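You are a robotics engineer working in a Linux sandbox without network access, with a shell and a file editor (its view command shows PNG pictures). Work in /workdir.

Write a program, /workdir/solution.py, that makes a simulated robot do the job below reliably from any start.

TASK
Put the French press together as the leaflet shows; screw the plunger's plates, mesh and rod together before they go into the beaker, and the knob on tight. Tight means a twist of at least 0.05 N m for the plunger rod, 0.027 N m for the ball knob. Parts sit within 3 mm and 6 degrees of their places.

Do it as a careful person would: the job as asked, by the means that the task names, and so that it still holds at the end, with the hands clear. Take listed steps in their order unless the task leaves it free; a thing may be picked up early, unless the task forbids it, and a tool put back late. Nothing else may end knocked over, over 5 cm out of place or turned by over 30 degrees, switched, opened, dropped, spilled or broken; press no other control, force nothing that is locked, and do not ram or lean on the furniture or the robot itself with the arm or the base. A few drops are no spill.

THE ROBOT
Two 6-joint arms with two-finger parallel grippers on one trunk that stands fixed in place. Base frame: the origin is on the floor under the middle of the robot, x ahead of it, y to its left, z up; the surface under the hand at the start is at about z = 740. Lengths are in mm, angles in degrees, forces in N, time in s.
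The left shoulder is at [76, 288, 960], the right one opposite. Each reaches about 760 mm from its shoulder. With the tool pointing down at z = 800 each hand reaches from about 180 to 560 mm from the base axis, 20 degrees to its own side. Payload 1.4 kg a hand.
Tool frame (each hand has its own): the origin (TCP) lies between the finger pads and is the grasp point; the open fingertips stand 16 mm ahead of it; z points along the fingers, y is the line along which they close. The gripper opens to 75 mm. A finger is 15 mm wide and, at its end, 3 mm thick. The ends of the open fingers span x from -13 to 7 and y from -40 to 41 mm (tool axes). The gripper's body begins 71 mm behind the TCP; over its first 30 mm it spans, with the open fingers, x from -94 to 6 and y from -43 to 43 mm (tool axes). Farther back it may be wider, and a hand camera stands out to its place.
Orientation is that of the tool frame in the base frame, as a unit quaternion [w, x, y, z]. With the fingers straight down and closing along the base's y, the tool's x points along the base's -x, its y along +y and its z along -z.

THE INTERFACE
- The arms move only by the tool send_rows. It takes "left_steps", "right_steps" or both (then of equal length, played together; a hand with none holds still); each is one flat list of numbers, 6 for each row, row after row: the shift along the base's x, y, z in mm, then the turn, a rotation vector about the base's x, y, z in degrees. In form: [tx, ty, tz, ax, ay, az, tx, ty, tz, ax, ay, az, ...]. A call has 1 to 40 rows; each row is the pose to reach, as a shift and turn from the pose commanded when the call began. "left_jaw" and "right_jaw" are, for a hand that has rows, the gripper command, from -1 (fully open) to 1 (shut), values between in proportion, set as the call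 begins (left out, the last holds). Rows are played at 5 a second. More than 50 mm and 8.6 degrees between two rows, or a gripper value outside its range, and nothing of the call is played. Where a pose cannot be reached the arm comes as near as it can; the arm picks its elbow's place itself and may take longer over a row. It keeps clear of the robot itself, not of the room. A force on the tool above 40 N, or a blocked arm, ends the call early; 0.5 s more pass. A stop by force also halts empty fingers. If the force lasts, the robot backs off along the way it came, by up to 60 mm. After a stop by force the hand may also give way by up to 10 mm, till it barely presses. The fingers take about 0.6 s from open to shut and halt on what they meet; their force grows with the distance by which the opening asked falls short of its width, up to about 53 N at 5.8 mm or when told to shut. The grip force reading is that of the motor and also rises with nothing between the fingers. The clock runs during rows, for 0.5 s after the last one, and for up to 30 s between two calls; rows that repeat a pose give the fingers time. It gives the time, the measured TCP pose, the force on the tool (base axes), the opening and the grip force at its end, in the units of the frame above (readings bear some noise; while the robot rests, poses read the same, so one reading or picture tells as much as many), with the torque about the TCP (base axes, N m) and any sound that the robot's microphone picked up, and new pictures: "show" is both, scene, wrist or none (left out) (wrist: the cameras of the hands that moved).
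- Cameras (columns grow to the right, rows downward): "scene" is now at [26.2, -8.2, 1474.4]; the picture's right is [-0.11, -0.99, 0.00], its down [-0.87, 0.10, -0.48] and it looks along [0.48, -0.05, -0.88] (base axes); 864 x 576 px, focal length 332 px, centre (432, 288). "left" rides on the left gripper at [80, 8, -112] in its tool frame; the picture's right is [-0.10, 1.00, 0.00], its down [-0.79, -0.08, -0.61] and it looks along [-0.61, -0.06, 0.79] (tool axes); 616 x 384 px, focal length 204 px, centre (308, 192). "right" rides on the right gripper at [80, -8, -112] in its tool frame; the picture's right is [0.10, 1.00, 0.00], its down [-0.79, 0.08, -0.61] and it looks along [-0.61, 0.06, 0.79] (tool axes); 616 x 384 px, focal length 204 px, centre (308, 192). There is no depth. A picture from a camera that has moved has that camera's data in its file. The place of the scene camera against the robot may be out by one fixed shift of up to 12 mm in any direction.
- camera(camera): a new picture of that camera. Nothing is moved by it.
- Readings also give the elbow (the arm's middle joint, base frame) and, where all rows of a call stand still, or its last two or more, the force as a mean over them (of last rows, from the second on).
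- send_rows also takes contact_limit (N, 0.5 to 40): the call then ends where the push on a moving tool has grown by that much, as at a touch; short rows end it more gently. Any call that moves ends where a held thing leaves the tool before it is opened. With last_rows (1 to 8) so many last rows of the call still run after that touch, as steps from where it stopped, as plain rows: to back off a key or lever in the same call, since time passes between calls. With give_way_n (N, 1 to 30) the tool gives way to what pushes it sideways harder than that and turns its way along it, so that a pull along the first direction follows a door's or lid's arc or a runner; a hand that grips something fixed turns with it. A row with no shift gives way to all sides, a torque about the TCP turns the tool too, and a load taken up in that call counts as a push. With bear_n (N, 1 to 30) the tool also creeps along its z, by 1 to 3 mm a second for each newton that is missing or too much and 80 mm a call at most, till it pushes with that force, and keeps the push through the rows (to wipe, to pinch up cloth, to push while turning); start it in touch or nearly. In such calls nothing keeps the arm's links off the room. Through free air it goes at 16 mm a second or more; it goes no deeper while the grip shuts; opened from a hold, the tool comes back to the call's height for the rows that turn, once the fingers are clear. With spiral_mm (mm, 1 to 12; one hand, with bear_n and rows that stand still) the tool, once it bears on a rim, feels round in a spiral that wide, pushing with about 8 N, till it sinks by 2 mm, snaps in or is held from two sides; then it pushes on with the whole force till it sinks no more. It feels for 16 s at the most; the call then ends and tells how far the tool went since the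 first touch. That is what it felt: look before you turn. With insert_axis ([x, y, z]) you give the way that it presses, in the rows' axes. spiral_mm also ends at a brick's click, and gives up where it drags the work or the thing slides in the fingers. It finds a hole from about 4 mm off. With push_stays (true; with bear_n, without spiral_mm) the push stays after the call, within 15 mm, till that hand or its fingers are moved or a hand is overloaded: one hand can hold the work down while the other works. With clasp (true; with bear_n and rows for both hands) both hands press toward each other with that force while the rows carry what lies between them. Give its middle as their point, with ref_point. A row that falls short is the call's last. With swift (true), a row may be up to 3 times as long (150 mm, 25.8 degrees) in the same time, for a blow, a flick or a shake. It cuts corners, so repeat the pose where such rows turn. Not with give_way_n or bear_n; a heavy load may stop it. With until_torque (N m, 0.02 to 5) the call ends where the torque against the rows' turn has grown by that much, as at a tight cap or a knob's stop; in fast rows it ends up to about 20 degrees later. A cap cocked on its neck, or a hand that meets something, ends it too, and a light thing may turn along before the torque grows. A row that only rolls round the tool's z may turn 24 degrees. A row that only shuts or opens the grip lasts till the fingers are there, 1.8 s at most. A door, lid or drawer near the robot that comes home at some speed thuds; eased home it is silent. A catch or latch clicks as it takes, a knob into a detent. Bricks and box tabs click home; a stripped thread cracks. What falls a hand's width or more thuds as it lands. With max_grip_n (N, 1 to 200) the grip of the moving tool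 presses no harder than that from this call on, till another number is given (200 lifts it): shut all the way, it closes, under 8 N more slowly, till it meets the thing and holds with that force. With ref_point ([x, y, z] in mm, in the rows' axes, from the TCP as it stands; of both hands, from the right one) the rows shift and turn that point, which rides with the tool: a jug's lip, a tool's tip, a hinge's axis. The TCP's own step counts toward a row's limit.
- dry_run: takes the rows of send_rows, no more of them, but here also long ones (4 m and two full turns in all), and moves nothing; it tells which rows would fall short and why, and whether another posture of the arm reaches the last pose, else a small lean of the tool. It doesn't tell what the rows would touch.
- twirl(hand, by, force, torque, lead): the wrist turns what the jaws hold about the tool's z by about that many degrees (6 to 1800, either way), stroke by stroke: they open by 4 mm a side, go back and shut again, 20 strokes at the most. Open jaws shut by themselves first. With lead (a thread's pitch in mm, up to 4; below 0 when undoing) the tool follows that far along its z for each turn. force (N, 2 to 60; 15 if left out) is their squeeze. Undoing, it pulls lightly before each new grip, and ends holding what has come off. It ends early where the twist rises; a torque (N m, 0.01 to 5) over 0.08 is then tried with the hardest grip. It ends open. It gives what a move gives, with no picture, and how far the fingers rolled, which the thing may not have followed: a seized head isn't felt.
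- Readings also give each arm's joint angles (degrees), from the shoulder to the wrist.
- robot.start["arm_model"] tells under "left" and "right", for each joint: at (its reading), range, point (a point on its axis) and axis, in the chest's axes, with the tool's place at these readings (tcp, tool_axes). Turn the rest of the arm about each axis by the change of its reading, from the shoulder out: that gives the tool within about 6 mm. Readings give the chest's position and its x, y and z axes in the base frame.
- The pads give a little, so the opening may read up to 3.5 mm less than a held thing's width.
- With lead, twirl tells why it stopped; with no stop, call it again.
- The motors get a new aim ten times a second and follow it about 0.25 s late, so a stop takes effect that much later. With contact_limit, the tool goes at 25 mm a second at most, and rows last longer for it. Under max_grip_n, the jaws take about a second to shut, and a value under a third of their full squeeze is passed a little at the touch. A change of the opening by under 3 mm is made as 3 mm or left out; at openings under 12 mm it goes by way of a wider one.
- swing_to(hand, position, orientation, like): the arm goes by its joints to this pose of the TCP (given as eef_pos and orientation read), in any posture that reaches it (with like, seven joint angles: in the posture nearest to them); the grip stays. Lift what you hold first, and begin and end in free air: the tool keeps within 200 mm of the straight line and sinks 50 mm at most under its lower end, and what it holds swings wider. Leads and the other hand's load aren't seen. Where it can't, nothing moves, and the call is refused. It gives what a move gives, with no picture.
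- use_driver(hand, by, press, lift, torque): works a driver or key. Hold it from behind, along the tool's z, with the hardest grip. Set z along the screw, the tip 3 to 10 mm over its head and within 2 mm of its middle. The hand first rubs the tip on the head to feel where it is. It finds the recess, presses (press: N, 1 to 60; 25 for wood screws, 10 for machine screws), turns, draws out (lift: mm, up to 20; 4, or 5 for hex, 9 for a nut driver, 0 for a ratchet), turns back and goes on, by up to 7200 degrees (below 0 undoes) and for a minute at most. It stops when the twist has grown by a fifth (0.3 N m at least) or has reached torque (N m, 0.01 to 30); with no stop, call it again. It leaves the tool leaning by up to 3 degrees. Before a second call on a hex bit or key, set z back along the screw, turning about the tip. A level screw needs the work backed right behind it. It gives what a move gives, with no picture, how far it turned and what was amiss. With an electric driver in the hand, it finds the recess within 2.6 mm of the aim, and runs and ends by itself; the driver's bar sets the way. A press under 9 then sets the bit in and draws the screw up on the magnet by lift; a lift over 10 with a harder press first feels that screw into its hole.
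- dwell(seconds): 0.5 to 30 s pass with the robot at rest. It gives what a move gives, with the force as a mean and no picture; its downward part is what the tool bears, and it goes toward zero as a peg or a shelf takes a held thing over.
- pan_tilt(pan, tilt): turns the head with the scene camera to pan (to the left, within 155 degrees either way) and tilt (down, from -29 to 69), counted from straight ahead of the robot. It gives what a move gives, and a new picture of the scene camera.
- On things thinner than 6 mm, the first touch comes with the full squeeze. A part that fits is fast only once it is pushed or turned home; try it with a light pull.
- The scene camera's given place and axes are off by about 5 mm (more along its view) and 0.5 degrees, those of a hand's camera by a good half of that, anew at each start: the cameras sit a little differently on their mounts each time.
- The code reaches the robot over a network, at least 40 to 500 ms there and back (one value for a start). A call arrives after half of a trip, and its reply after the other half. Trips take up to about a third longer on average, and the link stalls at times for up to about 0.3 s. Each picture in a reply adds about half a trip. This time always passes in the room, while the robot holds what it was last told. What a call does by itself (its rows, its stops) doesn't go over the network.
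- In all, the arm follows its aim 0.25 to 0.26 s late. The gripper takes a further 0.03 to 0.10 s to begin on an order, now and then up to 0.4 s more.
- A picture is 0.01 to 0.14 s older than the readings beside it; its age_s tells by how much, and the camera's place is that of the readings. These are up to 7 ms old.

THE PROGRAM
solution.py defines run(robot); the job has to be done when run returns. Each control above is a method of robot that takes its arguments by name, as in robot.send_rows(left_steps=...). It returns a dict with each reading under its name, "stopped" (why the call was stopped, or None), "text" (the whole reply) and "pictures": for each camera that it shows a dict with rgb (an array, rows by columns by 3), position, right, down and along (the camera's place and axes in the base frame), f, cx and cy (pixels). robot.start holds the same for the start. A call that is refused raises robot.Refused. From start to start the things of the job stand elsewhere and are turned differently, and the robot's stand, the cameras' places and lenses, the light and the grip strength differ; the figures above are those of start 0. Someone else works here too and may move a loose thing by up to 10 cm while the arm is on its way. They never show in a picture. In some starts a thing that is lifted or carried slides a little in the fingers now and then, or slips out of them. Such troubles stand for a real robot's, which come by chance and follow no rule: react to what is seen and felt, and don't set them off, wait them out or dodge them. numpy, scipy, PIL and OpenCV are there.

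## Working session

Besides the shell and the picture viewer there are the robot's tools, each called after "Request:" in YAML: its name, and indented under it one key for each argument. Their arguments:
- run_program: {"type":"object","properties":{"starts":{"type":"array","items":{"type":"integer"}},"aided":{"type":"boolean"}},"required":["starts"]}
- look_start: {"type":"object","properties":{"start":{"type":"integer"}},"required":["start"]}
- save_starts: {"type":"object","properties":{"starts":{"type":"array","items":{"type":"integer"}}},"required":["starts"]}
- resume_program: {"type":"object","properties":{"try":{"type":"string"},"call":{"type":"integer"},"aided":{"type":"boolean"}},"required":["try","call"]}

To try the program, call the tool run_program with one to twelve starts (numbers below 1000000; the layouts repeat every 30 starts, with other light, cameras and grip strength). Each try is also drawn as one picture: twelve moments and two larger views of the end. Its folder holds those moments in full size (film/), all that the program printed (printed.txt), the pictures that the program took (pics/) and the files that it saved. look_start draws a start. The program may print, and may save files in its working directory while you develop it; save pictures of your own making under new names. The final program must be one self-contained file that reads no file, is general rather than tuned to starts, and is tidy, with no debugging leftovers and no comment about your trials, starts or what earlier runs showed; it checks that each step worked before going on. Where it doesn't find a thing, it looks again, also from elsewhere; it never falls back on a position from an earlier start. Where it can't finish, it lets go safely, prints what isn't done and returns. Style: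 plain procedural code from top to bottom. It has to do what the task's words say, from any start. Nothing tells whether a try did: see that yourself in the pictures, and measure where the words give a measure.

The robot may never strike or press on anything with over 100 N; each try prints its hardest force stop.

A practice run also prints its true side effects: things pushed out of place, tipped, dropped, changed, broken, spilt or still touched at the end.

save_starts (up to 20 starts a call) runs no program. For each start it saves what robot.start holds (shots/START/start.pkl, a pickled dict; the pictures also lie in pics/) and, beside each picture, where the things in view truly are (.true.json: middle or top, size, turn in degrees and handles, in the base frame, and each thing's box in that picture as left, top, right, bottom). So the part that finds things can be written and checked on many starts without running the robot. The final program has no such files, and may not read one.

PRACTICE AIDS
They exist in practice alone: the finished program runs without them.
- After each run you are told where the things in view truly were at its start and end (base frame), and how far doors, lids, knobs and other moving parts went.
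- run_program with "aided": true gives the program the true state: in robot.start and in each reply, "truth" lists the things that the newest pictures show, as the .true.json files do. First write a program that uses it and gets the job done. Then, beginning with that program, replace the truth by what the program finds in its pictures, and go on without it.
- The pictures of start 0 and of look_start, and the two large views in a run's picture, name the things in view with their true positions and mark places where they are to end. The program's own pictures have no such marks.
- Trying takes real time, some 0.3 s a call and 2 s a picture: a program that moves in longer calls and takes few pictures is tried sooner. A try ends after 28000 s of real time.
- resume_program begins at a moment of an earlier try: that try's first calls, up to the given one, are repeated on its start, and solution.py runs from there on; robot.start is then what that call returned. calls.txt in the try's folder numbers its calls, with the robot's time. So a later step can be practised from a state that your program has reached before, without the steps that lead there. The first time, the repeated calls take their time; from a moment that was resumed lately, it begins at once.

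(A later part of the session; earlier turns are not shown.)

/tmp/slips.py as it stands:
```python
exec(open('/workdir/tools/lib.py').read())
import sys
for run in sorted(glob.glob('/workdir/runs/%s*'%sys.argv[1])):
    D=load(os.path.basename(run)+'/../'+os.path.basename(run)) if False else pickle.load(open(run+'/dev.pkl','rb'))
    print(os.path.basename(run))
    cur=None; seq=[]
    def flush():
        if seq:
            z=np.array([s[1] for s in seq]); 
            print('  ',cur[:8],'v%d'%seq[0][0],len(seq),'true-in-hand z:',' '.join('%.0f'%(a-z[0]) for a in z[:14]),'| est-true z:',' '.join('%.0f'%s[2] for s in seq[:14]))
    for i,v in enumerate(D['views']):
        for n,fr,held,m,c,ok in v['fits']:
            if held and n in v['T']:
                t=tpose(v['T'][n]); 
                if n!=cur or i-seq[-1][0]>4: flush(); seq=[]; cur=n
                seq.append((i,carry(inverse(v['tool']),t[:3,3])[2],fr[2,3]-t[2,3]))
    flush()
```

Request:
run_program:
  starts: [145,153,155,156,157,158,159,160,162,163,164,166]
  aided: true

```text
start 145: the program ran to its end; ended at 1304 s after 622 calls; force stops 0; side effects: none; picture: runs/039_start145/film.png
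truly, at the start (base frame, mm): copper frame middle [427.0, -74.0, 789.0], turned 151.0 degrees; glass beaker middle [463.0, -334.0, 806.0], turned -90.0 degrees; bottom plate middle [355.0, 240.0, 759.0], turned -90.0 degrees; mesh disc middle [445.0, 240.0, 757.0], turned -90.0 degrees; spring plate middle [445.0, 150.0, 759.0], turned -90.0 degrees; strainer collar middle [463.0, -238.0, 756.0], turned -90.0 degrees; copper lid middle [367.0, -334.0, 757.0], turned -90.0 degrees; plunger rod middle [355.0, 150.0, 821.0], turned -90.0 degrees; ball knob middle [367.0, -238.0, 757.0], turned -90.0 degrees; teal tray middle [415.0, -286.0, 747.0], turned -90.0 degrees; blue tray middle [400.0, 195.0, 752.0], turned -90.0 degrees; leaflet middle [646.0, -67.0, 873.0], turned -92.0 degrees
truly, at the end (base frame, mm): copper frame middle [284.0, -19.0, 789.0], turned 158.0 degrees; glass beaker middle [303.0, -27.0, 812.0], turned -42.0 degrees; bottom plate middle [303.0, -28.0, 769.0], turned -153.0 degrees; mesh disc middle [302.0, -28.0, 765.0], turned -155.0 degrees; spring plate middle [303.0, -29.0, 769.0], turned -114.0 degrees; strainer collar middle [303.0, -28.0, 871.0], turned -46.0 degrees; copper lid middle [302.0, -29.0, 890.0], turned -13.0 degrees; plunger rod middle [303.0, -28.0, 849.0], turned -160.0 degrees; ball knob middle [303.0, -28.0, 930.0], turned -145.0 degrees; red napkin middle [361.0, -626.0, 756.0], its own corners [[326.0, -599.0, 741.0], [373.0, -547.0, 752.0], [459.0, -594.0, 766.0], [299.0, -721.0, 741.0]], 32% lying open; teal tray middle [415.0, -286.0, 747.0], turned -90.0 degrees; blue tray middle [399.0, 196.0, 752.0], turned -90.0 degrees
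the frame has slipped out of the fingers
The French press is together.

start 153: the program ran to its end; ended at 1292 s after 647 calls; force stops 0; side effects: none; picture: runs/039_start153/film.png
truly, at the start (base frame, mm): copper frame middle [407.0, -32.0, 789.0], turned 70.0 degrees; glass beaker middle [486.0, -291.0, 806.0], turned -93.0 degrees; bottom plate middle [355.0, 290.0, 759.0], turned -90.0 degrees; mesh disc middle [445.0, 290.0, 757.0], turned -90.0 degrees; spring plate middle [445.0, 200.0, 759.0], turned -90.0 degrees; strainer collar middle [492.0, -195.0, 756.0], turned -93.0 degrees; copper lid middle [390.0, -286.0, 757.0], turned -93.0 degrees; plunger rod middle [355.0, 200.0, 821.0], turned -90.0 degrees; ball knob middle [396.0, -190.0, 757.0], turned -93.0 degrees; blue tray middle [400.0, 245.0, 752.0], turned -90.0 degrees; red napkin middle [361.0, -576.0, 756.0], its own corners [[326.0, -549.0, 741.0], [373.0, -497.0, 752.0], [459.0, -545.0, 766.0], [299.0, -672.0, 741.0]], 32% lying open; teal tray middle [441.0, -241.0, 747.0], turned -93.0 degrees
truly, at the end (base frame, mm): copper frame middle [304.0, -2.0, 789.0], turned 82.0 degrees; glass beaker middle [301.0, -23.0, 812.0], turned -52.0 degrees; bottom plate middle [301.0, -25.0, 769.0], turned -132.0 degrees; mesh disc middle [300.0, -24.0, 765.0], turned -162.0 degrees; spring plate middle [300.0, -25.0, 769.0], turned -90.0 degrees; strainer collar middle [300.0, -24.0, 871.0], turned -64.0 degrees; copper lid middle [300.0, -25.0, 890.0], turned -37.0 degrees; plunger rod middle [301.0, -25.0, 849.0], turned -138.0 degrees; ball knob middle [301.0, -25.0, 930.0], turned -154.0 degrees; red napkin middle [361.0, -576.0, 756.0], its own corners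 [[326.0, -549.0, 741.0], [373.0, -497.0, 752.0], [459.0, -545.0, 766.0], [299.0, -672.0, 741.0]], 32% lying open; blue tray middle [400.0, 246.0, 752.0], turned -90.0 degrees; teal tray middle [441.0, -241.0, 747.0], turned -93.0 degrees
The French press is together.

start 155: the program ran to its end; ended at 1482 s after 662 calls; force stops 0; side effects: none; picture: runs/039_start155/film.png
truly, at the start (base frame, mm): copper frame middle [497.0, -15.0, 789.0], turned 102.0 degrees; glass beaker middle [469.0, -375.0, 806.0], turned -126.0 degrees; bottom plate middle [405.0, 240.0, 759.0], turned -90.0 degrees; mesh disc middle [495.0, 240.0, 757.0], turned -90.0 degrees; spring plate middle [495.0, 150.0, 759.0], turned -90.0 degrees; strainer collar middle [525.0, -297.0, 756.0], turned -126.0 degrees; copper lid middle [391.0, -319.0, 757.0], turned -126.0 degrees; plunger rod middle [405.0, 150.0, 821.0], turned -90.0 degrees; ball knob middle [447.0, -241.0, 757.0], turned -126.0 degrees; teal tray middle [458.0, -308.0, 747.0], turned -126.0 degrees; blue tray middle [450.0, 195.0, 752.0], turned -90.0 degrees
truly, at the end (base frame, mm): copper frame middle [285.0, -10.0, 789.0], turned 122.0 degrees; glass beaker middle [296.0, -28.0, 812.0], turned -71.0 degrees; mesh disc middle [295.0, -29.0, 765.0], turned -107.0 degrees; spring plate middle [296.0, -29.0, 769.0], turned -35.0 degrees; strainer collar middle [295.0, -29.0, 871.0], turned -85.0 degrees; copper lid middle [295.0, -29.0, 890.0], turned -62.0 degrees; plunger rod middle [295.0, -30.0, 849.0], turned -95.0 degrees; ball knob middle [295.0, -30.0, 930.0], turned -177.0 degrees; red napkin middle [411.0, -626.0, 756.0], its own corners [[376.0, -599.0, 741.0], [423.0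, -547.0, 752.0], [509.0, -595.0, 766.0], [349.0, -722.0, 741.0]], 32% lying open; teal tray middle [458.0, -308.0, 747.0], turned -126.0 degrees; blue tray middle [450.0, 195.0, 752.0], turned -90.0 degrees
The French press is together.

start 156: the program ran to its end; ended at 1218 s after 605 calls; force stops 0; side effects: none; picture: runs/039_start156/film.png
truly, at the start (base frame, mm): copper frame middle [488.0, -72.0, 789.0], turned 160.0 degrees; glass beaker middle [497.0, -309.0, 806.0], turned -96.0 degrees; bottom plate middle [420.0, 292.0, 759.0], turned -91.0 degrees; mesh disc middle [510.0, 290.0, 757.0], turned -91.0 degrees; spring plate middle [508.0, 200.0, 759.0], turned -91.0 degrees; strainer collar middle [506.0, -213.0, 756.0], turned -96.0 degrees; copper lid middle [402.0, -300.0, 757.0], turned -96.0 degrees; plunger rod middle [418.0, 202.0, 821.0], turned -91.0 degrees; ball knob middle [411.0, -204.0, 757.0], turned -96.0 degrees; red napkin middle [411.0, -576.0, 756.0], its own corners [[376.0, -549.0, 741.0], [423.0, -497.0, 752.0], [509.0, -545.0, 766.0], [349.0, -672.0, 741.0]], 32% lying open; blue tray middle [464.0, 246.0, 752.0], turned -91.0 degrees; teal tray middle [454.0, -257.0, 747.0], turned -96.0 degrees
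truly, at the end (base frame, mm): copper frame middle [284.0, -29.0, 789.0], turned -176.0 degrees; glass beaker middle [304.0, -28.0, 812.0], turned -51.0 degrees; bottom plate middle [304.0, -28.0, 769.0], turned -103.0 degrees; mesh disc middle [304.0, -29.0, 765.0], turned -119.0 degrees; spring plate middle [304.0, -28.0, 769.0], turned -46.0 degrees; strainer collar middle [303.0, -28.0, 871.0], turned -60.0 degrees; copper lid middle [304.0, -28.0, 890.0], turned -24.0 degrees; plunger rod middle [304.0, -28.0, 849.0], turned -109.0 degrees; ball knob middle [304.0, -28.0, 930.0], turned -153.0 degrees; red napkin middle [411.0, -576.0, 756.0], its own corners [[376.0, -549.0, 741.0], [423.0, -497.0, 752.0], [509.0, -545.0, 766.0], [349.0, -672.0, 741.0]], 32% lying open; teal tray middle [454.0, -257.0, 747.0], turned -96.0 degrees; blue tray middle [464.0, 246.0, 752.0], turned -92.0 degrees
The French press is together.

start 157: the program ran to its end; ended at 1589 s after 646 calls; force stops 0; side effects: none; picture: runs/039_start157/film.png
truly, at the start (base frame, mm): copper frame middle [477.0, -114.0, 789.0], turned 63.0 degrees; glass beaker middle [450.0, -407.0, 806.0], turned -102.0 degrees; bottom plate middle [405.0, 190.0, 759.0], turned -90.0 degrees; mesh disc middle [495.0, 190.0, 757.0], turned -90.0 degrees; spring plate middle [495.0, 100.0, 759.0], turned -90.0 degrees; strainer collar middle [471.0, -313.0, 756.0], turned -102.0 degrees; copper lid middle [356.0, -386.0, 757.0], turned -102.0 degrees; plunger rod middle [405.0, 100.0, 821.0], turned -90.0 degrees; ball knob middle [377.0, -292.0, 757.0], turned -102.0 degrees; teal tray middle [414.0, -350.0, 747.0], turned -102.0 degrees; blue tray middle [450.0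, 145.0, 752.0], turned -90.0 degrees
truly, at the end (base frame, mm): copper frame middle [301.0, -3.0, 789.0], turned 95.0 degrees; glass beaker middle [303.0, -24.0, 812.0], turned -43.0 degrees; bottom plate middle [302.0, -26.0, 769.0], turned -153.0 degrees; mesh disc middle [302.0, -25.0, 765.0], turned -98.0 degrees; spring plate middle [303.0, -25.0, 769.0], turned -103.0 degrees; strainer collar middle [303.0, -25.0, 871.0], turned -59.0 degrees; copper lid middle [302.0, -26.0, 890.0], turned -44.0 degrees; plunger rod middle [302.0, -26.0, 849.0], turned -164.0 degrees; ball knob middle [302.0, -26.0, 930.0], turned -150.0 degrees; teal tray middle [414.0, -350.0, 747.0], turned -102.0 degrees; red napkin middle [411.0, -676.0, 756.0], its own corners [[376.0, -649.0, 741.0], [423.0, -597.0, 752.0], [509.0, -645.0, 766.0], [349.0, -772.0, 741.0]], 32% lying open; blue tray middle [449.0, 146.0, 752.0], turned -90.0 degrees
The French press is together.

start 158: the program ran to its end; ended at 1355 s after 630 calls; force stops 0; side effects: none; picture: runs/039_start158/film.png
truly, at the start (base frame, mm): copper frame middle [512.0, -45.0, 789.0], turned -53.0 degrees; glass beaker middle [510.0, -365.0, 806.0], turned -112.0 degrees; bottom plate middle [459.0, 239.0, 759.0], turned -91.0 degrees; mesh disc middle [549.0, 237.0, 757.0], turned -91.0 degrees; spring plate middle [547.0, 147.0, 759.0], turned -91.0 degrees; strainer collar middle [546.0, -276.0, 756.0], turned -112.0 degrees; copper lid middle [421.0, -329.0, 757.0], turned -112.0 degrees; plunger rod middle [457.0, 149.0, 821.0], turned -91.0 degrees; ball knob middle [457.0, -240.0, 757.0], turned -112.0 degrees; red napkin middle [461.0, -626.0, 756.0], its own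 corners [[426.0, -599.0, 741.0], [473.0, -547.0, 752.0], [559.0, -594.0, 766.0], [399.0, -721.0, 741.0]], 32% lying open; teal tray middle [483.0, -303.0, 747.0], turned -112.0 degrees; blue tray middle [503.0, 193.0, 752.0], turned -91.0 degrees
truly, at the end (base frame, mm): copper frame middle [356.0, -40.0, 789.0], turned -46.0 degrees; glass beaker middle [341.0, -25.0, 812.0], turned -64.0 degrees; mesh disc middle [341.0, -25.0, 765.0], turned -72.0 degrees; spring plate middle [340.0, -26.0, 769.0], turned -20.0 degrees; strainer collar middle [340.0, -24.0, 871.0], turned -72.0 degrees; copper lid middle [340.0, -25.0, 890.0], turned -66.0 degrees; plunger rod middle [340.0, -25.0, 849.0], turned -85.0 degrees; ball knob middle [340.0, -25.0, 930.0], turned -169.0 degrees; red napkin middle [461.0, -626.0, 756.0], its own corners [[426.0, -599.0, 741.0], [473.0, -547.0, 752.0], [559.0, -594.0, 766.0], [399.0, -721.0, 741.0]], 32% lying open; teal tray middle [483.0, -303.0, 747.0], turned -112.0 degrees; blue tray middle [500.0, 193.0, 752.0], turned -91.0 degrees
The French press is together.

start 159: the program ran to its end; ended at 1282 s after 637 calls; force stops 0; side effects: none; picture: runs/039_start159/film.png
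truly, at the start (base frame, mm): copper frame middle [513.0, -117.0, 789.0], turned -140.0 degrees; glass beaker middle [435.0, -424.0, 806.0], turned -121.0 degrees; bottom plate middle [412.0, 187.0, 759.0], turned -87.0 degrees; mesh disc middle [501.0, 191.0, 757.0], turned -87.0 degrees; spring plate middle [506.0, 101.0, 759.0], turned -87.0 degrees; strainer collar middle [484.0, -342.0, 756.0], turned -121.0 degrees; copper lid middle [353.0, -375.0, 757.0], turned -121.0 degrees; plunger rod middle [416.0, 97.0, 821.0], turned -87.0 degrees; ball knob middle [402.0, -293.0, 757.0], turned -121.0 degrees; teal tray middle [418.0, -359.0, 747.0], turned -121.0 degrees; blue tray middle [459.0, 144.0, 752.0], turned -87.0 degrees
truly, at the end (base frame, mm): copper frame middle [288.0, -46.0, 789.0], turned -121.0 degrees; glass beaker middle [299.0, -28.0, 812.0], turned -58.0 degrees; mesh disc middle [300.0, -30.0, 765.0], turned -14.0 degrees; spring plate middle [299.0, -30.0, 769.0], turned -47.0 degrees; strainer collar middle [299.0, -29.0, 871.0], turned -70.0 degrees; copper lid middle [299.0, -28.0, 890.0], turned -57.0 degrees; plunger rod middle [299.0, -29.0, 849.0], turned -92.0 degrees; ball knob middle [299.0, -29.0, 930.0], turned -171.0 degrees; teal tray middle [418.0, -359.0, 747.0], turned -121.0 degrees; red napkin middle [411.0, -676.0, 756.0], its own corners [[376.0, -649.0, 741.0], [423.0, -597.0, 752.0], [509.0, -644.0, 766.0], [349.0, -771.0, 741.0]], 32% lying open; blue tray middle [457.0, 144.0, 752.0], turned -87.0 degrees
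The French press is together.

start 160: the program ran to its end; ended at 1356 s after 668 calls; force stops 0; side effects: none; picture: runs/039_start160/film.png
truly, at the start (base frame, mm): copper frame middle [477.0, -21.0, 789.0], turned 158.0 degrees; glass beaker middle [505.0, -283.0, 806.0], turned -87.0 degrees; bottom plate middle [392.0, 286.0, 759.0], turned -87.0 degrees; mesh disc middle [482.0, 291.0, 757.0], turned -87.0 degrees; spring plate middle [488.0, 202.0, 759.0], turned -87.0 degrees; strainer collar middle [500.0, -187.0, 756.0], turned -87.0 degrees; copper lid middle [410.0, -289.0, 757.0], turned -87.0 degrees; plunger rod middle [398.0, 196.0, 821.0], turned -87.0 degrees; ball knob middle [404.0, -193.0, 757.0], turned -87.0 degrees; red napkin middle [411.0, -576.0, 756.0], its own corners [[376.0, -549.0, 741.0], [423.0, -497.0, 752.0], [509.0, -545.0, 766.0], [349.0, -672.0, 741.0]], 32% lying open; blue tray middle [440.0, 244.0, 752.0], turned -87.0 degrees; teal tray middle [455.0, -238.0, 747.0], turned -87.0 degrees
truly, at the end (base frame, mm): copper frame middle [288.0, -25.0, 789.0], turned 177.0 degrees; glass beaker middle [308.0, -27.0, 812.0], turned -47.0 degrees; mesh disc middle [308.0, -28.0, 765.0], turned -120.0 degrees; spring plate middle [307.0, -27.0, 769.0], turned -80.0 degrees; strainer collar middle [308.0, -27.0, 871.0], turned -63.0 degrees; copper lid middle [307.0, -27.0, 890.0], turned -43.0 degrees; plunger rod middle [308.0, -27.0, 849.0], turned -128.0 degrees; ball knob middle [308.0, -27.0, 930.0], turned -144.0 degrees; red napkin middle [411.0, -576.0, 756.0], its own corners [[376.0, -549.0, 741.0], [423.0, -497.0, 752.0], [509.0, -545.0, 766.0], [349.0, -672.0, 741.0]], 32%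 lying open; blue tray middle [440.0, 244.0, 752.0], turned -87.0 degrees; teal tray middle [455.0, -238.0, 747.0], turned -87.0 degrees
The French press is together.

start 162: the program ran to its end; ended at 1329 s after 638 calls; force stops 0; side effects: none; picture: runs/039_start162/film.png
truly, at the start (base frame, mm): copper frame middle [477.0, -176.0, 789.0], turned -55.0 degrees; glass beaker middle [442.0, -436.0, 806.0], turned -89.0 degrees; bottom plate middle [405.0, 140.0, 759.0], turned -90.0 degrees; mesh disc middle [495.0, 140.0, 757.0], turned -90.0 degrees; spring plate middle [495.0, 50.0, 759.0], turned -90.0 degrees; strainer collar middle [440.0, -340.0, 756.0], turned -89.0 degrees; copper lid middle [346.0, -438.0, 757.0], turned -89.0 degrees; plunger rod middle [405.0, 50.0, 821.0], turned -90.0 degrees; ball knob middle [344.0, -342.0, 757.0], turned -89.0 degrees; teal tray middle [393.0, -389.0, 747.0], turned -89.0 degrees; blue tray middle [450.0, 95.0, 752.0], turned -90.0 degrees
truly, at the end (base frame, mm): copper frame middle [316.0, -42.0, 789.0], turned -27.0 degrees; glass beaker middle [297.0, -32.0, 812.0], turned -27.0 degrees; mesh disc middle [297.0, -33.0, 765.0], turned -43.0 degrees; spring plate middle [297.0, -33.0, 769.0], turned -47.0 degrees; strainer collar middle [297.0, -32.0, 871.0], turned -42.0 degrees; copper lid middle [296.0, -33.0, 890.0], turned -25.0 degrees; plunger rod middle [297.0, -33.0, 849.0], turned -106.0 degrees; ball knob middle [297.0, -33.0, 930.0], turned -130.0 degrees; teal tray middle [393.0, -389.0, 747.0], turned -89.0 degrees; red napkin middle [411.0, -726.0, 756.0], its own corners [[376.0, -699.0, 741.0], [423.0, -647.0, 752.0], [509.0, -695.0, 766.0], [349.0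, -822.0, 741.0]], 32% lying open
The French press is together.

start 163: the program ran to its end; ended at 1536 s after 679 calls; force stops 0; side effects: none; picture: runs/039_start163/film.png
truly, at the start (base frame, mm): copper frame middle [494.0, -155.0, 789.0], turned 144.0 degrees; glass beaker middle [530.0, -409.0, 806.0], turned -95.0 degrees; bottom plate middle [440.0, 186.0, 759.0], turned -89.0 degrees; mesh disc middle [530.0, 187.0, 757.0], turned -89.0 degrees; spring plate middle [531.0, 97.0, 759.0], turned -89.0 degrees; strainer collar middle [538.0, -314.0, 756.0], turned -95.0 degrees; copper lid middle [434.0, -401.0, 757.0], turned -95.0 degrees; plunger rod middle [441.0, 96.0, 821.0], turned -89.0 degrees; ball knob middle [442.0, -306.0, 757.0], turned -95.0 degrees; teal tray middle [486.0, -358.0, 747.0], turned -95.0 degrees; blue tray middle [486.0, 142.0, 752.0], turned -89.0 degrees
truly, at the end (base frame, mm): copper frame middle [332.0, -21.0, 789.0], turned 174.0 degrees; glass beaker middle [353.0, -24.0, 812.0], turned -43.0 degrees; bottom plate middle [353.0, -25.0, 769.0], turned -86.0 degrees; mesh disc middle [352.0, -25.0, 765.0], turned -29.0 degrees; spring plate middle [352.0, -25.0, 769.0], turned -35.0 degrees; strainer collar middle [353.0, -24.0, 871.0], turned -56.0 degrees; copper lid middle [352.0, -25.0, 890.0], turned -43.0 degrees; plunger rod middle [353.0, -25.0, 849.0], turned -93.0 degrees; ball knob middle [353.0, -25.0, 930.0], turned -147.0 degrees; teal tray middle [486.0, -358.0, 747.0], turned -95.0 degrees; red napkin middle [461.0, -676.0, 756.0], its own corners [[426.0, -649.0, 741.0], [473.0, -597.0, 752.0], [559.0, -645.0, 766.0], [399.0, -772.0, 741.0]], 32% lying open
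The French press is together.

start 164: the program ran to its end; ended at 1282 s after 638 calls; force stops 0; side effects: none; picture: runs/039_start164/film.png
truly, at the start (base frame, mm): copper frame middle [501.0, 11.0, 789.0], turned 39.0 degrees; glass beaker middle [502.0, -250.0, 806.0], turned -90.0 degrees; bottom plate middle [405.0, 340.0, 759.0], turned -90.0 degrees; mesh disc middle [495.0, 340.0, 757.0], turned -90.0 degrees; spring plate middle [495.0, 250.0, 759.0], turned -90.0 degrees; strainer collar middle [502.0, -154.0, 756.0], turned -90.0 degrees; copper lid middle [406.0, -250.0, 757.0], turned -90.0 degrees; plunger rod middle [405.0, 250.0, 821.0], turned -90.0 degrees; ball knob middle [406.0, -154.0, 757.0], turned -90.0 degrees; red napkin middle [411.0, -526.0, 756.0], its own corners [[376.0, -499.0, 741.0], [423.0, -447.0, 752.0], [509.0, -494.0, 766.0], [349.0, -621.0, 741.0]], 32% lying open; blue tray middle [450.0, 295.0, 752.0], turned -90.0 degrees; teal tray middle [454.0, -202.0, 747.0], turned -90.0 degrees
truly, at the end (base frame, mm): copper frame middle [316.0, -10.0, 789.0], turned 59.0 degrees; glass beaker middle [305.0, -29.0, 812.0], turned -56.0 degrees; mesh disc middle [304.0, -30.0, 765.0], turned -103.0 degrees; spring plate middle [304.0, -30.0, 769.0], turned -63.0 degrees; strainer collar middle [304.0, -29.0, 871.0], turned -48.0 degrees; copper lid middle [304.0, -30.0, 890.0], turned -13.0 degrees; plunger rod middle [304.0, -31.0, 849.0], turned -113.0 degrees; ball knob middle [304.0, -31.0, 930.0], turned -156.0 degrees; red napkin middle [411.0, -526.0, 756.0], its own corners [[376.0, -499.0, 741.0], [423.0, -447.0, 752.0], [509.0, -494.0, 766.0], [349.0, -621.0, 741.0]], 32%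 lying open; blue tray middle [449.0, 296.0, 752.0], turned -90.0 degrees; teal tray middle [454.0, -202.0, 747.0], turned -90.0 degrees
The French press is together.

start 166: the program ran to its end; ended at 917 s after 473 calls; force stops 0; side effects: none; picture: runs/039_start166/film.png
truly, at the start (base frame, mm): copper frame middle [568.0, 74.0, 789.0], turned 113.0 degrees; glass beaker middle [569.0, -238.0, 806.0], turned -92.0 degrees; bottom plate middle [475.0, 342.0, 759.0], turned -92.0 degrees; mesh disc middle [565.0, 339.0, 757.0], turned -92.0 degrees; spring plate middle [562.0, 249.0, 759.0], turned -92.0 degrees; strainer collar middle [572.0, -143.0, 756.0], turned -92.0 degrees; copper lid middle [473.0, -235.0, 757.0], turned -92.0 degrees; plunger rod middle [472.0, 252.0, 821.0], turned -92.0 degrees; ball knob middle [476.0, -140.0, 757.0], turned -92.0 degrees; red napkin middle [461.0, -526.0, 756.0], its own corners [[426.0, -499.0, 741.0], [473.0, -447.0, 752.0], [559.0, -495.0, 766.0], [399.0, -622.0, 741.0]], 32% lying open; blue tray middle [519.0, 295.0, 752.0], turned -92.0 degrees; teal tray middle [522.0, -189.0, 747.0], turned -92.0 degrees
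truly, at the end (base frame, mm): copper frame middle [340.0, -2.0, 789.0], turned 94.0 degrees; glass beaker middle [342.0, -23.0, 812.0], turned -54.0 degrees; bottom plate middle [342.0, -24.0, 769.0], turned -6.0 degrees; mesh disc middle [342.0, -25.0, 765.0], turned 73.0 degrees; spring plate middle [343.0, -24.0, 769.0], turned 66.0 degrees; strainer collar middle [342.0, -23.0, 871.0], turned -65.0 degrees; copper lid middle [476.0, -144.0, 782.0], turned -114.0 degrees; plunger rod middle [342.0, -24.0, 849.0], turned -13.0 degrees; ball knob middle [476.0, -140.0, 757.0], turned -92.0 degrees; red napkin middle [461.0, -526.0, 756.0], its own corners [[426.0, -499.0, 741.0], [473.0, -447.0, 752.0], [559.0, -495.0, 766.0], [399.0, -622.0, 741.0]], 32% lying open; blue tray middle [517.0, 294.0, 752.0], turned -92.0 degrees; teal tray middle [522.0, -189.0, 747.0], turned -92.0 degrees
the right arm was stopped: stopped in row 6 (right hand): the held thing left the tool; the commanded pose is now the measured one
the lid is not to be seen
the right hand can't get at [ 449. -115.  740.]
the right hand can't get at [ 449. -115.  740.]
the right hand can't get at [ 449. -115.  740.]
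Not done: the lid on the collar; the knob on the rod; screwing the knob tight
```

```bash
cd /workdir; tools/T 039; n=$(grep -n "SEAT_COLLAR" runs/039_start166/log.txt | head -1 | cut -d: -f1); W=200 tools/L 039_start166 $n; grep -B6 -A6 "!!!" runs/039_start145/log.txt | cut -c1-200
```

```text
145: !fetch_frame S-fra rod:3 | R 14>1>-4>-6 kno:3 | K 30>15r12>15r4>15r4
153: rod:3 | R 13>2>-3r15>-5r5 kno:3 | K -3>-15r15>-15r4>-16r4
155: rod:3 | R 10>0r9>-3r5>-5r4 kno:3 | K -70>-83r12>-82r4>-82r4
156: S-mes rod:3 | R 9>-3r13>-5r4>-4r5 kno:3 | K -32>-44r12>-44r4>-44r4
157: S-fra rod:3 | R 13>-1F>-7>-8>-9r4>-9r6>-10r7 kno:3 | K 30>14r15>14r4>14r4
158: rod:3 | R 3>-6r8>-9r4>-10r4 kno:3 | K -68>-84r13>-83r4>-84r4
159: spr:2 rod:3 | R 3>-2r6>-7r11>-9r4 kno:3 | K -65>-79F>-79r4>-79r4
160: rod:3 | R 10>0r15>-8>-9r10 S-rod S-col kno:3 | K -5>-16r11>-16r4>-16r4
162: rod:3 | R 13>-2r13>-9r8>-10r6 kno:3 | K -9>-24F>-24r4>-24r3
163: mes:2 rod:3 | R 13>0r14>-4r5>-6r5 kno:3 | K -39>-55r15>-55r4>-54r4
164: S-fra rod:3 | R 6>-2r10>-5r5>-6r5 kno:3 | K -30>-43r11>-43r4>-43r4
166: S-mes rod:3 | R 6>-1r6>-4r4>-7r4 !seat_lid !recover !seat_lid !seat_lid !seat_lid 
[438 824] SEAT_COLLAR 
[438 824] best_stance pitch 3 twist 0
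[439 829] v113 stand lid [454. -221.1 744.] m 0.11 128 NO! y 0 dz -0.7 | 518 -201 743 t1 y-117
[442 836] find lid True [114,115] [516.5 -202.3 744.] | 519 -201 744 t0 y-117
[442 836] best_stance pitch 3 twist 0
[443 841] v116 stand lid [517.2 -200.7 744.] m 0.91 124 y 1 dz 1.1 | 519 -201 744 t0 y-117
[444 843] v117 stand lid [517.2 -200.4 744.] m 0.86 149 y 3 dz 1.6 | 519 -201 744 t0 y-117
[446 845] v118 stand lid [516.7 -199.8 744.] m 0.87 188 y 1 dz 1.1 | 519 -201 744 t0 y-117
[447 847] v119 held lid [516.9 -199.4 744.] m 0.76 169 in [-1.5 0.2 20.] [-3.4 -0.2] lean 0.1 op 58.9 | 519 -201 744 t0 y-117
[449 850] v120 held lid [513.2 -200.4 770.5] m 0.92 167 in [-1.7 0.2 19.8] [-2.4 -0.3] lean 0.1 op 58.9 | 515 -201 769 t1 y-117
[449 850] take lid 
[449 850] best_stance pitch 2 twist 0
[450 854] >> send_rows stopped in row 6 (right hand): the held thing left the tool; the commanded pose is now the measured one ['stopped in row 6 (right hand): the held thing left the tool; the comman
[450 854] !!! seat_lid Mishap('the right arm was stopped: stopped in row 6 (right hand): the held thing left the tool; the commanded pose is now the measured one') 
[456 864] find lid False [121,122] | 476 -144 764 t7 y-114
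[457 867] find lid False [121,122,123] | 476 -144 764 t7 y-114
[458 870] find lid False [121,122,123,124] | 476 -144 764 t7 y-114
[459 873] find lid False [121,122,123,124,125] | 476 -144 764 t7 y-114
[460 885] find lid False [121,122,123,124,125,126] | 476 -144 764 t7 y-114
[460 885] !!! recover Mishap('the lid is not to be seen') 
[460 885] !!! seat_lid Mishap("the right hand can't get at [449. -115. 740.]") 
[465 907] RECOVER False 
[465 907] !!! seat_lid Mishap("the right hand can't get at [449. -115. 740.]") 
[469 912] RECOVER False 
[469 912] !!! seat_lid Mishap("the right hand can't get at [449. -115. 740.]") 
[473 917] RECOVER False 
[473 917] real 1243.53 cpu 125.38
[63 168] find frame True [23, 24] [453.9  14.5 740. ] | 457 12 740 t0 y142
[63 168] best_stance pitch 9 twist 0
[64 176]   v25 stand frame [455.8  15.9 740. ] m 0.66 445  y 140 dz 0.4 | 457 12 740 t0 y142
[65 178]   v26 stand frame [456.4  15.  740. ] m 0.63 477  y 140 dz 0.2 | 457 12 740 t0 y142
[71 184]   v27 stand frame [455.8  15.6 740. ] m 0.64 500  y 140 dz 0.3 | 457 12 740 t0 y142
[72 186]   v28 held frame [455.6  15.7 740. ] m 0.47 454  in [ 6.6 33.6 91. ] [-9.2 -0.6] lean 0.4 op 4.8 | 455 11 740 t1 y144
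[74 189] !!! fetch_frame Mishap('the frame has slipped out of the fingers') 
[77 193] RECOVER False 
[77 193] take frame  
[77 193] best_stance pitch 9 twist 0
[78 196]   v30 SLIDE frame [ 6.6 33.6 91. ] [12.3 33.2 97.2] [-12.2  -0.3]
[78 196]   v30 held frame [298.3 -30.7 756.5] m 0.51 438  in [12.6 33.  96.3] [-12.4  -0.2] lean 4.4 op 4.1 | 301 -33 755 t1 y159
[87 208] let_go  
```

View /workdir/runs/039_start166/film.png

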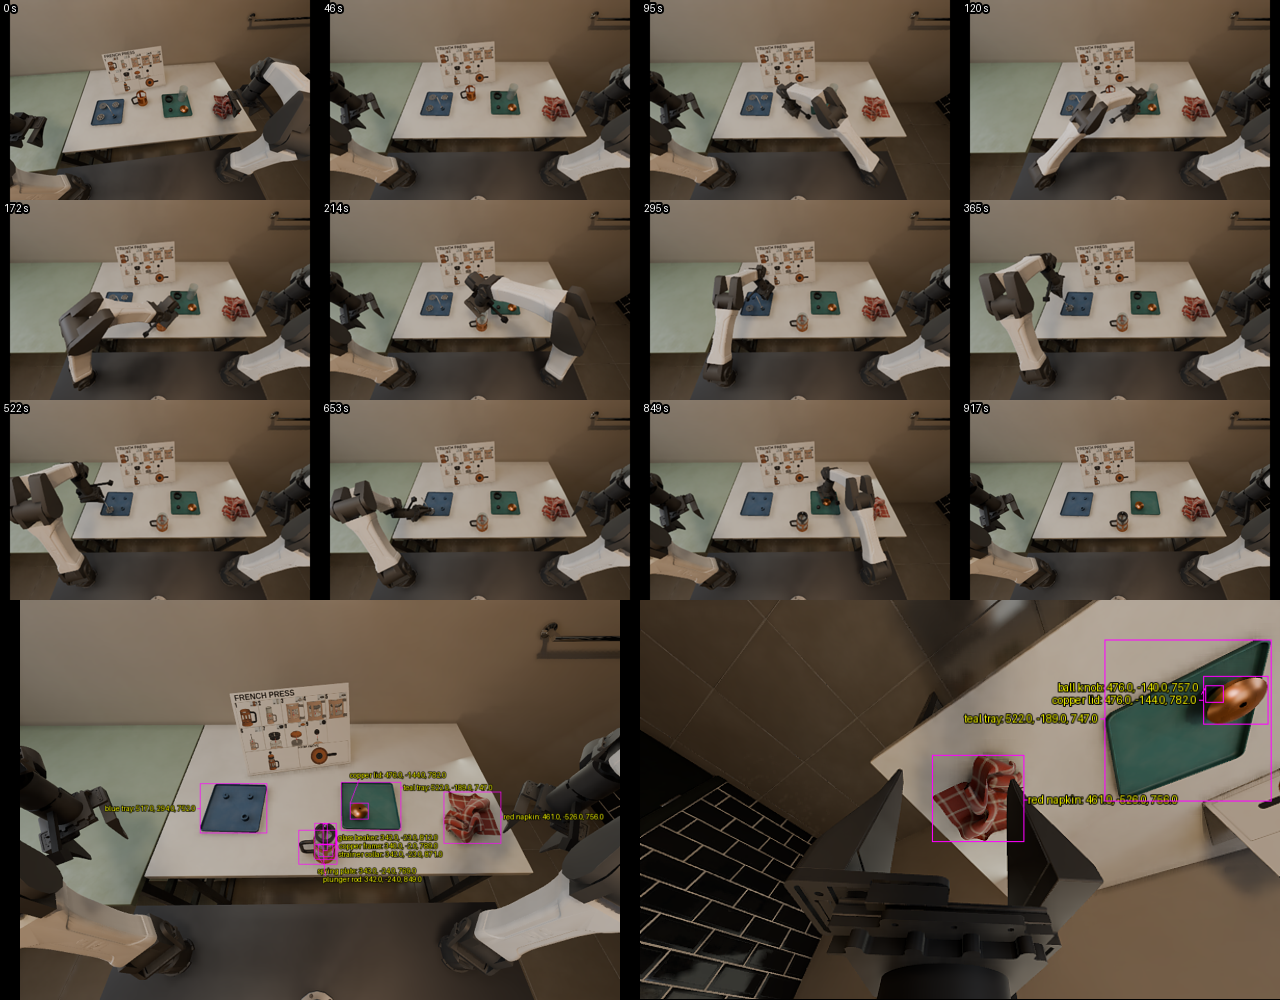

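```bash
cd /workdir; cat tools/slips.py; for r in 031 032 034 036 037 038 039; do python3 tools/slips.py $r; done 2>&1 | cut -c1-200 | head -70; grep -l "left the tool" runs/0[23]*/log.txt | grep -v 030 | while read f; do echo -n "$f "; grep "!!!.*left the tool" $f | head -1 | cut -c1-50; done
```

```text
# slips.py RUN : how the true place of each held part changes in the hand from view to view
exec(open('/workdir/tools/lib.py').read())
for run in sorted(glob.glob('/workdir/runs/%s*'%sys.argv[1])):
    try: D=pickle.load(open(run+'/dev.pkl','rb'))
    except: continue
    prev=None; out=[]
    for i,v in enumerate(D['views']):
        for n,fr,held,m,c,ok in v['fits'][:1]+v['fits'][1:]:
            if held and n in v['T']:
                t=v['T'][n]; p=carry(inverse(v['tool']),np.array(t['centre'][:3],float)); yaw=wrapped(t['yaw']-heading(np.cross(v['tool'][:3,1],UP)))
                if prev and prev[0]==n and 0<i-prev[1]<2:
                    far=length(v['tool'][:3,3]-prev[4])>60; d=v['tool'][:3,:3]@(p-prev[2])
                    if abs(d[2])>(4.5 if far else 2.8) or abs(wrapped(yaw-prev[3]))>5 or abs(t['tilt']-prev[5])>4: out.append(f"{n.split()[-1]} v{i}{'f' if far else ''} {np.round(d).astype(int)} y{wrapped(yaw-prev[3]):.0f} t{prev[5]}>{t['tilt']}")
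                prev=(n,i,p,yaw,v['tool'][:3,3],t['tilt']); break
    print(os.path.basename(run),'; '.join(out[:7]))
031_start100 frame v27f [ 1 -2 -6] y-2 t2>3; rod v94f [-2  4  0] y1 t1>6; rod v95 [0 0 0] y0 t6>0
031_start101 rod v104f [-1  1 -1] y1 t1>6; collar v116f [ -2  -1 -10] y-4 t1>3; lid v129f [-1 -2 -4] y-5 t1>7; lid v130 [ 0 -1 -1] y-0 t7>1; knob v140f [ 0  0 -3] y-1 t1>8; knob v141 [ 0  0 -1] y-0 t8
031_start90 collar v108f [-2  1 -1] y-0 t1>6; collar v109f [2 0 0] y-0 t6>1; lid v117f [-2  0  1] y2 t1>6; lid v118 [ 0  0 -1] y1 t6>1; knob v129f [-2 -1  1] y0 t1>6; knob v130 [ 0 -1 -1] y-0 t6>0
031_start91 
031_start92 collar v112f [0 1 0] y0 t1>6; collar v113f [-1  0  0] y-0 t6>0; knob v139f [0 0 0] y-1 t1>6; knob v140 [ 0  0 -1] y1 t6>1
031_start93 lid v117f [ 4  0 -1] y-1 t1>6; lid v118 [ 0 -1 -1] y-0 t6>1; knob v129f [ 2  1 -1] y-0 t0>6; knob v130 [ 0 -1 -1] y-0 t6>0
031_start94 plate v59 [0 0 0] y12 t1>1; knob v131f [-2  0  0] y0 t1>6; knob v132 [-1  0 -1] y-0 t6>0
031_start95 frame v27f [  1  -2 -13] y1 t4>2; rod v100f [  6  -6 -23] y-1 t1>6
031_start96 
031_start97 beaker v34f [-1  2 -2] y5 t1>6; beaker v35 [0 0 0] y0 t6>1; rod v102 [  5  -1 -27] y-1 t0>2; rod v103f [ 9 -3  0] y-4 t2>10
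031_start98 collar v124f [-1  3  0] y0 t1>6; collar v125f [1 0 0] y-0 t6>1
031_start99 collar v114f [1 0 1] y1 t1>6; collar v115f [ 0  0 -1] y-0 t6>0; lid v123f [1 0 0] y0 t0>6; lid v124 [0 0 0] y-0 t6>0; knob v132f [ 0  0 -1] y-0 t0>6; knob v133 [1 1 0] y-0 t6>0
032_start102 collar v101f [-2  3 -2] y9 t1>3; knob v122f [-4  3  0] y-1 t0>6; knob v123 [ 0  0 -1] y1 t6>0
032_start103 collar v139f [-1  1 -1] y0 t1>6; collar v140f [ 0 -1  0] y-0 t6>1; lid v149f [0 1 0] y0 t0>6; lid v150 [ 0  0 -1] y-0 t6>1; knob v162f [0 1 0] y0 t1>6; knob v163 [0 0 0] y-0 t6>0
032_start104 collar v106f [-2  1 -2] y-0 t1>6; collar v107f [1 0 1] y0 t6>1
032_start105 frame v26 [ -4   3 -17] y-9 t1>5
032_start106 rod v97f [ 0 -1  0] y-0 t1>6; rod v98 [-1  1  0] y0 t6>0; rod v129f [ 2 -1  2] y0 t1>6
032_start107 lid v123f [ 1 -1 -1] y1 t0>6; lid v124 [0 1 0] y-0 t6>0
032_start108 collar v104f [-1  0  0] y0 t1>6; collar v105f [ 0 -1  0] y0 t6>0
032_start109 
032_start48 collar v111f [0 1 0] y-3 t0>6; collar v112f [0 0 0] y1 t6>1
032_start81 
032_start95 
032_start97 collar v109f [-1  2  0] y0 t1>7; collar v110f [ 0 -1  0] y-0 t7>0; lid v118f [0 1 0] y-0 t0>5; lid v119 [-1  0  0] y-0 t5>0; knob v130f [-1  2  0] y-2 t1>7
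034_start103 collar v109f [-1  0 -1] y0 t1>6; collar v110f [ 1 -1 -1] y0 t6>0
034_start106 rod v64f [ 0 -1 -1] y-0 t1>6; rod v65 [-1  1  0] y0 t6>1
034_start109 beaker v40f [-12 -11  10] y-5 t1>35; beaker v43 [ 1  1 -3] y-1 t39>35; rod v207 [-1 -1  0] y-0 t2>8; rod v208 [-2  0 -1] y-1 t8>3; rod v219 [ 0  0 -1] y0 t2>8
034_start110 rod v68 [ 1 -2 -8] y-3 t0>0; knob v133f [ 1  3 -1] y1 t1>6; knob v134 [0 0 0] y-0 t6>0
034_start111 beaker v34f [-1 -1  0] y0 t1>6; beaker v35 [-1  0  1] y-0 t6>1
034_start112 beaker v34f [0 1 0] y-0 t0>6; beaker v35 [0 1 0] y-0 t6>0; collar v109 [ 0 -1 -4] y1 t0>1; collar v110f [ 1  1 -1] y-1 t1>6; collar v111f [1 0 0] y0 t6>1
034_start113 lid v126f [ 1 -1 -1] y-1 t1>6; lid v127 [1 0 0] y1 t6>1
034_start114 collar v109f [-1  1 -1] y-10 t3>0
034_start115 collar v113f [-3 -2  0] y1 t0>6; collar v114f [0 1 0] y-0 t6>1
034_start116 
034_start118 
034_start95 
036_start112 beaker v34f [ 2  0 -1] y-1 t1>6; beaker v35 [0 1 0] y1 t6>1; rod v114f [-4  2  0] y-0 t1>6; rod v115 [0 0 0] y0 t6>1; collar v126f [ 1  0 -1] y-1 t0>6; collar v127f [1 0 0] y1 t6>0; lid v
036_start119 disc v98f [-2 -3  0] y12 t1>1; rod v157 [ -1   0 -22] y2 t0>1; rod v158f [ 2 -3 -1] y-0 t1>8; rod v159 [1 0 0] y0 t8>3; knob v206f [-1 -2 -1] y-2 t1>8; knob v207 [0 1 0] y0 t8>2
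036_start120 beaker v34f [-1 -1  0] y0 t1>8; beaker v35 [0 0 0] y0 t8>1; lid v125f [0 0 0] y-1 t1>6; lid v126 [0 0 0] y0 t6>0; knob v137f [-1 -1  0] y-0 t1>6; knob v138 [0 0 0] y-0 t6>1
036_start121 collar v111f [0 0 1] y-0 t1>6; collar v112f [0 0 0] y-0 t6>0
036_start122 beaker v34f [-1  1  0] y0 t1>6; beaker v35 [0 1 0] y0 t6>1; lid v133f [-1  4  1] y-1 t0>5; lid v134 [0 0 0] y1 t5>0
036_start123 beaker v34f [ 0  1 -1] y-1 t1>6; beaker v35 [-1  0  0] y1 t6>1; lid v115f [-1  0 -1] y-0 t0>6; lid v116 [ 0  0 -1] y-0 t6>1; knob v127f [-1  0 -1] y-0 t1>6; knob v128 [0 0 0] y1 t6>1
036_start124 disc v47 [ 1 -1  0] y0 t0>7; lid v122 [-1  1  0] y-0 t5>0; knob v131f [ 0 -1  0] y0 t1>6; knob v132 [ 1  0 -1] y-0 t6>1
036_start125 
036_start126 
036_start127 beaker v35 [ 0 -1 -1] y-0 t5>0; collar v110f [ 0 -1  0] y1 t1>6; collar v111f [-1  0  0] y-0 t6>0; lid v122f [-1 -1  0] y-1 t0>6; lid v123 [ 0  0 -1] y1 t6>1
036_start128 collar v120f [0 1 0] y5 t3>1; lid v128f [1 0 0] y-0 t0>5; lid v129 [-1  0 -1] y1 t5>0; knob v138f [1 1 0] y0 t1>10; knob v139 [-1  0  0] y0 t10>4
036_start131 beaker v34f [-2 -2 -5] y0 t1>1; plate v55f [5 1 1] y-7 t1>1; rod v102f [ 1 -2  0] y-0 t0>5; collar v146f [ 0  2 -7] y-0 t1>0; lid v155f [-3 -4 -4] y-0 t1>6; lid v156 [ 0 -1 -1] y0 t6>0
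037_start132 beaker v34f [-2  3 -1] y0 t1>6; beaker v35 [ 0  0 -1] y-0 t6>1; knob v137f [-3  2 -1] y-0 t1>6; knob v138 [ 0 -1  0] y1 t6>1
037_start133 collar v113f [ 2  0 -1] y1 t1>6; collar v114f [-2  1  0] y0 t6>0; lid v122f [ 2 -1  0] y-0 t1>6; lid v123 [ 0  1 -1] y-0 t6>0
037_start134 lid v127f [0 0 0] y-0 t1>6; lid v128 [0 1 0] y0 t6>1
037_start135 
037_start136 frame v26 [  5  -2 -17] y-4 t2>3
037_start137 lid v118f [ 0  0 -1] y-2 t0>5; lid v119 [-1  1  0] y-0 t5>0
037_start138 collar v115f [-1  1  1] y0 t1>6; collar v116f [0 0 1] y0 t6>0
037_start139 rod v82 [-4  1 -3] y-0 t3>0; rod v174f [-4 -4 -8] y-1 t1>0
037_start140 disc v43 [ 4  2 -1] y16 t1>3; lid v166f [2 4 0] y0 t1>6; lid v167 [0 0 0] y0 t6>1; lid v168 [0 2 0] y-7 t1>1; knob v175f [2 2 0] y1 t1>10; knob v176 [0 0 0] y-1 t10>3
037_start148 lid v122f [ 2  1 -2] y0 t1>6; lid v123 [-1  0  0] y5 t6>0
037_start154 lid v124f [ 0  0 -1] y1 t1>6; lid v125 [0 0 0] y-0 t6>0; knob v133f [0 0 0] y-0 t1>9; knob v134 [0 0 0] y0 t9>3
037_start161 beaker v34f [-1 -5 -5] y0 t0>1; rod v63f [ 0 -3  0] y-1 t0>5; rod v64 [0 1 0] y1 t5>0; collar v109f [ 0 -2 -6] y-0 t1>0; lid v121f [ 2 -2 -4] y0 t1>9; lid v122 [-1  0  0] y0 t9>0
038_start139 lid v117f [ 1  2 -1] y-0 t1>6; lid v118 [0 0 0] y-0 t6>0
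038_start141 beaker v34f [ 0 -1  0] y-0 t1>8; beaker v35 [0 0 0] y1 t8>0; lid v118f [1 1 1] y-0 t0>6; lid v119 [-1  0  0] y-0 t6>0; knob v127f [ 1  0 -1] y-0 t1>6; knob v128 [-1 -1  0] y-0 t6>1
038_start142 collar v109f [4 2 0] y-0 t0>6; collar v110f [-1  0  0] y-0 t6>0; lid v119f [ 5  3 -2] y-0 t0>5; lid v120 [0 1 0] y1 t5>0; knob v131f [ 6  3 -2] y-0 t0>6; knob v132 [-1  0  1] y1 t6>0
038_start143 lid v118 [0 1 0] y-0 t5>0
038_start144 plate v54f [ 1 -3  0] y-7 t1>1; knob v129f [ 0 -1 -1] y-2 t1>6; knob v130 [0 0 0] y-0 t6>1
038_start145 rod v190 [-1  0  0] y0 t1>6; rod v191 [1 0 1] y-0 t6>1; rod v279 [-1 -1  0] y0 t0>5
038_start146 collar v109f [ 0  1 -1] y0 t5>0
038_start147 beaker v35 [1 0 0] y-0 t5>0; collar v111f [-1  0  2] y1 t1>6; collar v112f [-1 -1 -1] y0 t6>1; lid v120f [-1 -3  1] y0 t0>6; lid v121 [0 1 0] y-0 t6>0
038_start149 lid v122f [ 0 -2 -1] y-8 t0>3; knob v134f [-1  0 -1] y0 t0>6; knob v135 [ 0  0 -1] y-0 t6>0
038_start150 beaker v34f [-2  2  1] y0 t1>6; beaker v35 [1 0 1] y-0 t6>0; plate v54f [2 0 1] y5 t1>1; collar v110f [-1  1  1] y0 t1>6; collar v111f [0 1 1] y-0 t6>0; lid v120f [-3  2  1] y0 t0>6; lid 
runs/029_start77/log.txt [89 209] !!! seat_beaker Mishap('the right arm was
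runs/029_start81/log.txt [420 795] !!! seat_lid Mishap('the right arm was s
runs/032_start81/log.txt [85 200] !!! seat_beaker Mishap('the right arm was
runs/038_start145/log.txt [1501 2032] !!! seat_lid Mishap('the right arm was
runs/039_start166/log.txt [450 854] !!! seat_lid Mishap('the right arm was s
```

```bash
cd /workdir; cp -r src /tmp/src_039; cat exp/drops.py; cat exp/e12.py; ls runs | grep "^030\|^033\|^035"; grep -h "DROP" runs/030_*/log.txt | cut -c1-130 | head -60
```

```text
_CUT=[None]
_plain_send=send
def send(arm,path,*a,**k):
    if _CUT[0] is not None and arm['load']:
        if len(path)>=_CUT[0]:
            _plain_send(arm,path[:max(1,_CUT[0])]); _CUT[0]=None
            log('DROP at',carry(tool_pose(arm),arm['load']['in_hand'][:3,3]))
            _plain_send(arm,[arm['aim']]*4,opening=min(75,arm['opening']+10))
            raise Mishap('forced drop')
        _CUT[0]-=len(path)
    return _plain_send(arm,path,*a,**k)
def run(robot):
    job=new_job(robot); survey(job); fetch_frame(job)
    rng=np.random.default_rng(int(abs(robot.start['left_eef_pos'][0])*100))
    F=job['frame']; P=job['bottom plate']
    for name,side,guide,mouth,seat in [('beaker','right',F,98,10),('collar','right',F,186,118),('lid','right',F,186,136),('knob','right',F,186,176),('spring plate','left',P,30,12),('mesh','left',P,30,10),('rod','left',P,30,18)]:
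        arm=job[side]; part=job[name]
        try:
            clear_away(job['left' if side=='right' else 'right'])
            _CUT[0]=int(rng.integers(5,{'left':18,'right':30}[side]))
            take(job,arm,part,spot(guide,mouth+15)); bring(job,arm,0,guide,mouth,seat)
            _CUT[0]=1; send(arm,[arm['aim']])
        except Mishap as e:
            _CUT[0]=None; arm['load']=None
            robot.dwell(seconds=2)
            for k in (0,1): 
                here=tool_pose(arm)[:3,3]; travel(arm,facing(arm,[*(here[:2]-[60*k,0]),985]),apart_from(job),opening=75,look=True)
            robot.camera(camera='scene')
            log('OUT',name,str(e)[:20],'|',truth(name))
            part['pose']=None
    for a in ('left','right'): clear_away(job[a])
    robot.camera(camera='scene')
    for n in ['beaker','collar','lid','knob','spring plate','mesh','rod']: log('END',n,truth(n))
def run(robot):
    job=restore(robot); arm,knob,lid=job['right'],job['knob'],job['lid']
    take_reading(arm,robot.start); _D['verbose']=True
    for push in (3,6,8,11):
        log('=== push',push)
        run_down(arm,knob,lid,40,knob['turns']+1.5,15,push)
030_start60
030_start61
030_start62
030_start63
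030_start64
030_start65
030_start69
030_start71
030_start72
030_start76
033_start101
033_start103
033_start106
033_start109
033_start90
033_start95
035_start112
[87 202] DROP at [321.7  -3.6 855.3]
[102 233] DROP at [319.2  -3.1 944.7]
[115 261] DROP at [321.2   4.7 952.2]
[131 287] DROP at [ 361.1 -207.2  771.6]
[145 314] DROP at [412.7 192.5 804.9]
[159 340] DROP at [391.  285.  807.4]
[174 365] DROP at [357.6 276.  798.2]
[83 193] DROP at [ 424.  -405.4  751.6]
[96 218] DROP at [ 359.7 -101.1  951.3]
[131 284] DROP at [326.  -28.6 942.2]
[149 318] DROP at [417.5 148.6 797.4]
[166 345] DROP at [411.7 195.2 795.3]
[181 371] DROP at [368.4 186.6 789.9]
[87 185] DROP at [403.4 -81.8 862.3]
[106 221] DROP at [ 437.3 -189.   949. ]
[119 244] DROP at [368.6 -64.7 951. ]
[132 266] DROP at [369.1 -94.  950.5]
[145 290] DROP at [542.1 156.5 778. ]
[159 312] DROP at [544.1 247.3 780.4]
[174 335] DROP at [478.  215.8 799. ]
[90 199] DROP at [326.5   5.  861.2]
[104 226] DROP at [318.8  -3.4 943. ]
[120 254] DROP at [ 365.7 -183.6  950. ]
[137 281] DROP at [ 370.7 -122.5  950.7]
[155 311] DROP at [428.7 228.5 795.4]
[170 336] DROP at [385.8 298.  800.4]
[183 358] DROP at [386.4 289.1 799. ]
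[86 204] DROP at [403.5 -53.6 856.7]
[98 226] DROP at [ 583.7 -164.7  765.8]
[115 257] DROP at [ 437.4 -153.6  947. ]
[129 280] DROP at [ 497.7 -149.5  808.3]
[146 314] DROP at [479.8 316.9 806.5]
[160 339] DROP at [521.2 343.9 765.4]
[177 368] DROP at [455.2 342.7 793.3]
[87 200] DROP at [322.4   4.8 861.5]
[99 221] DROP at [ 521.7 -293.6  777.5]
[112 246] DROP at [336.8 -78.9 951. ]
[125 267] DROP at [ 441.6 -238.7  825.9]
[140 295] DROP at [458.6 216.  805.5]
[176 374] DROP at [437.  238.7 798.9]
[84 207] DROP at [ 430.1 -425.8  757.8]
[96 229] DROP at [ 481.4 -342.2  777.5]
[119 275] DROP at [296.6  10.1 949.8]
[135 308] DROP at [495.3 103.8 817.6]
[152 339] DROP at [438.6 185.5 796.3]
[165 363] DROP at [431.1 150.1 794. ]
[85 196] DROP at [ 593.2 -299.1  751.6]
[102 227] DROP at [408.5  -1.3 950.5]
[171 365] DROP at [ 503.5 -200.8  921.3]
[187 395] DROP at [580.9 198.6 771.2]
[200 420] DROP at [578.1 291.7 791.5]
[217 448] DROP at [526.4 284.8 798.9]
[83 179] DROP at [ 440.2 -385.8  860.1]
[96 198] DROP at [ 437.9 -338.8  806.7]
[109 221] DROP at [ 343.4 -357.9  950.1]
[126 254] DROP at [ 354.4 -305.3  825.1]
[139 278] DROP at [490.1  44.4 790.2]
[154 300] DROP at [492.1 133.3 764. ]
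[169 322] DROP at [429.7 124.  795.8]
[91 212] DROP at [ 540.3 -197.   856.9]
```

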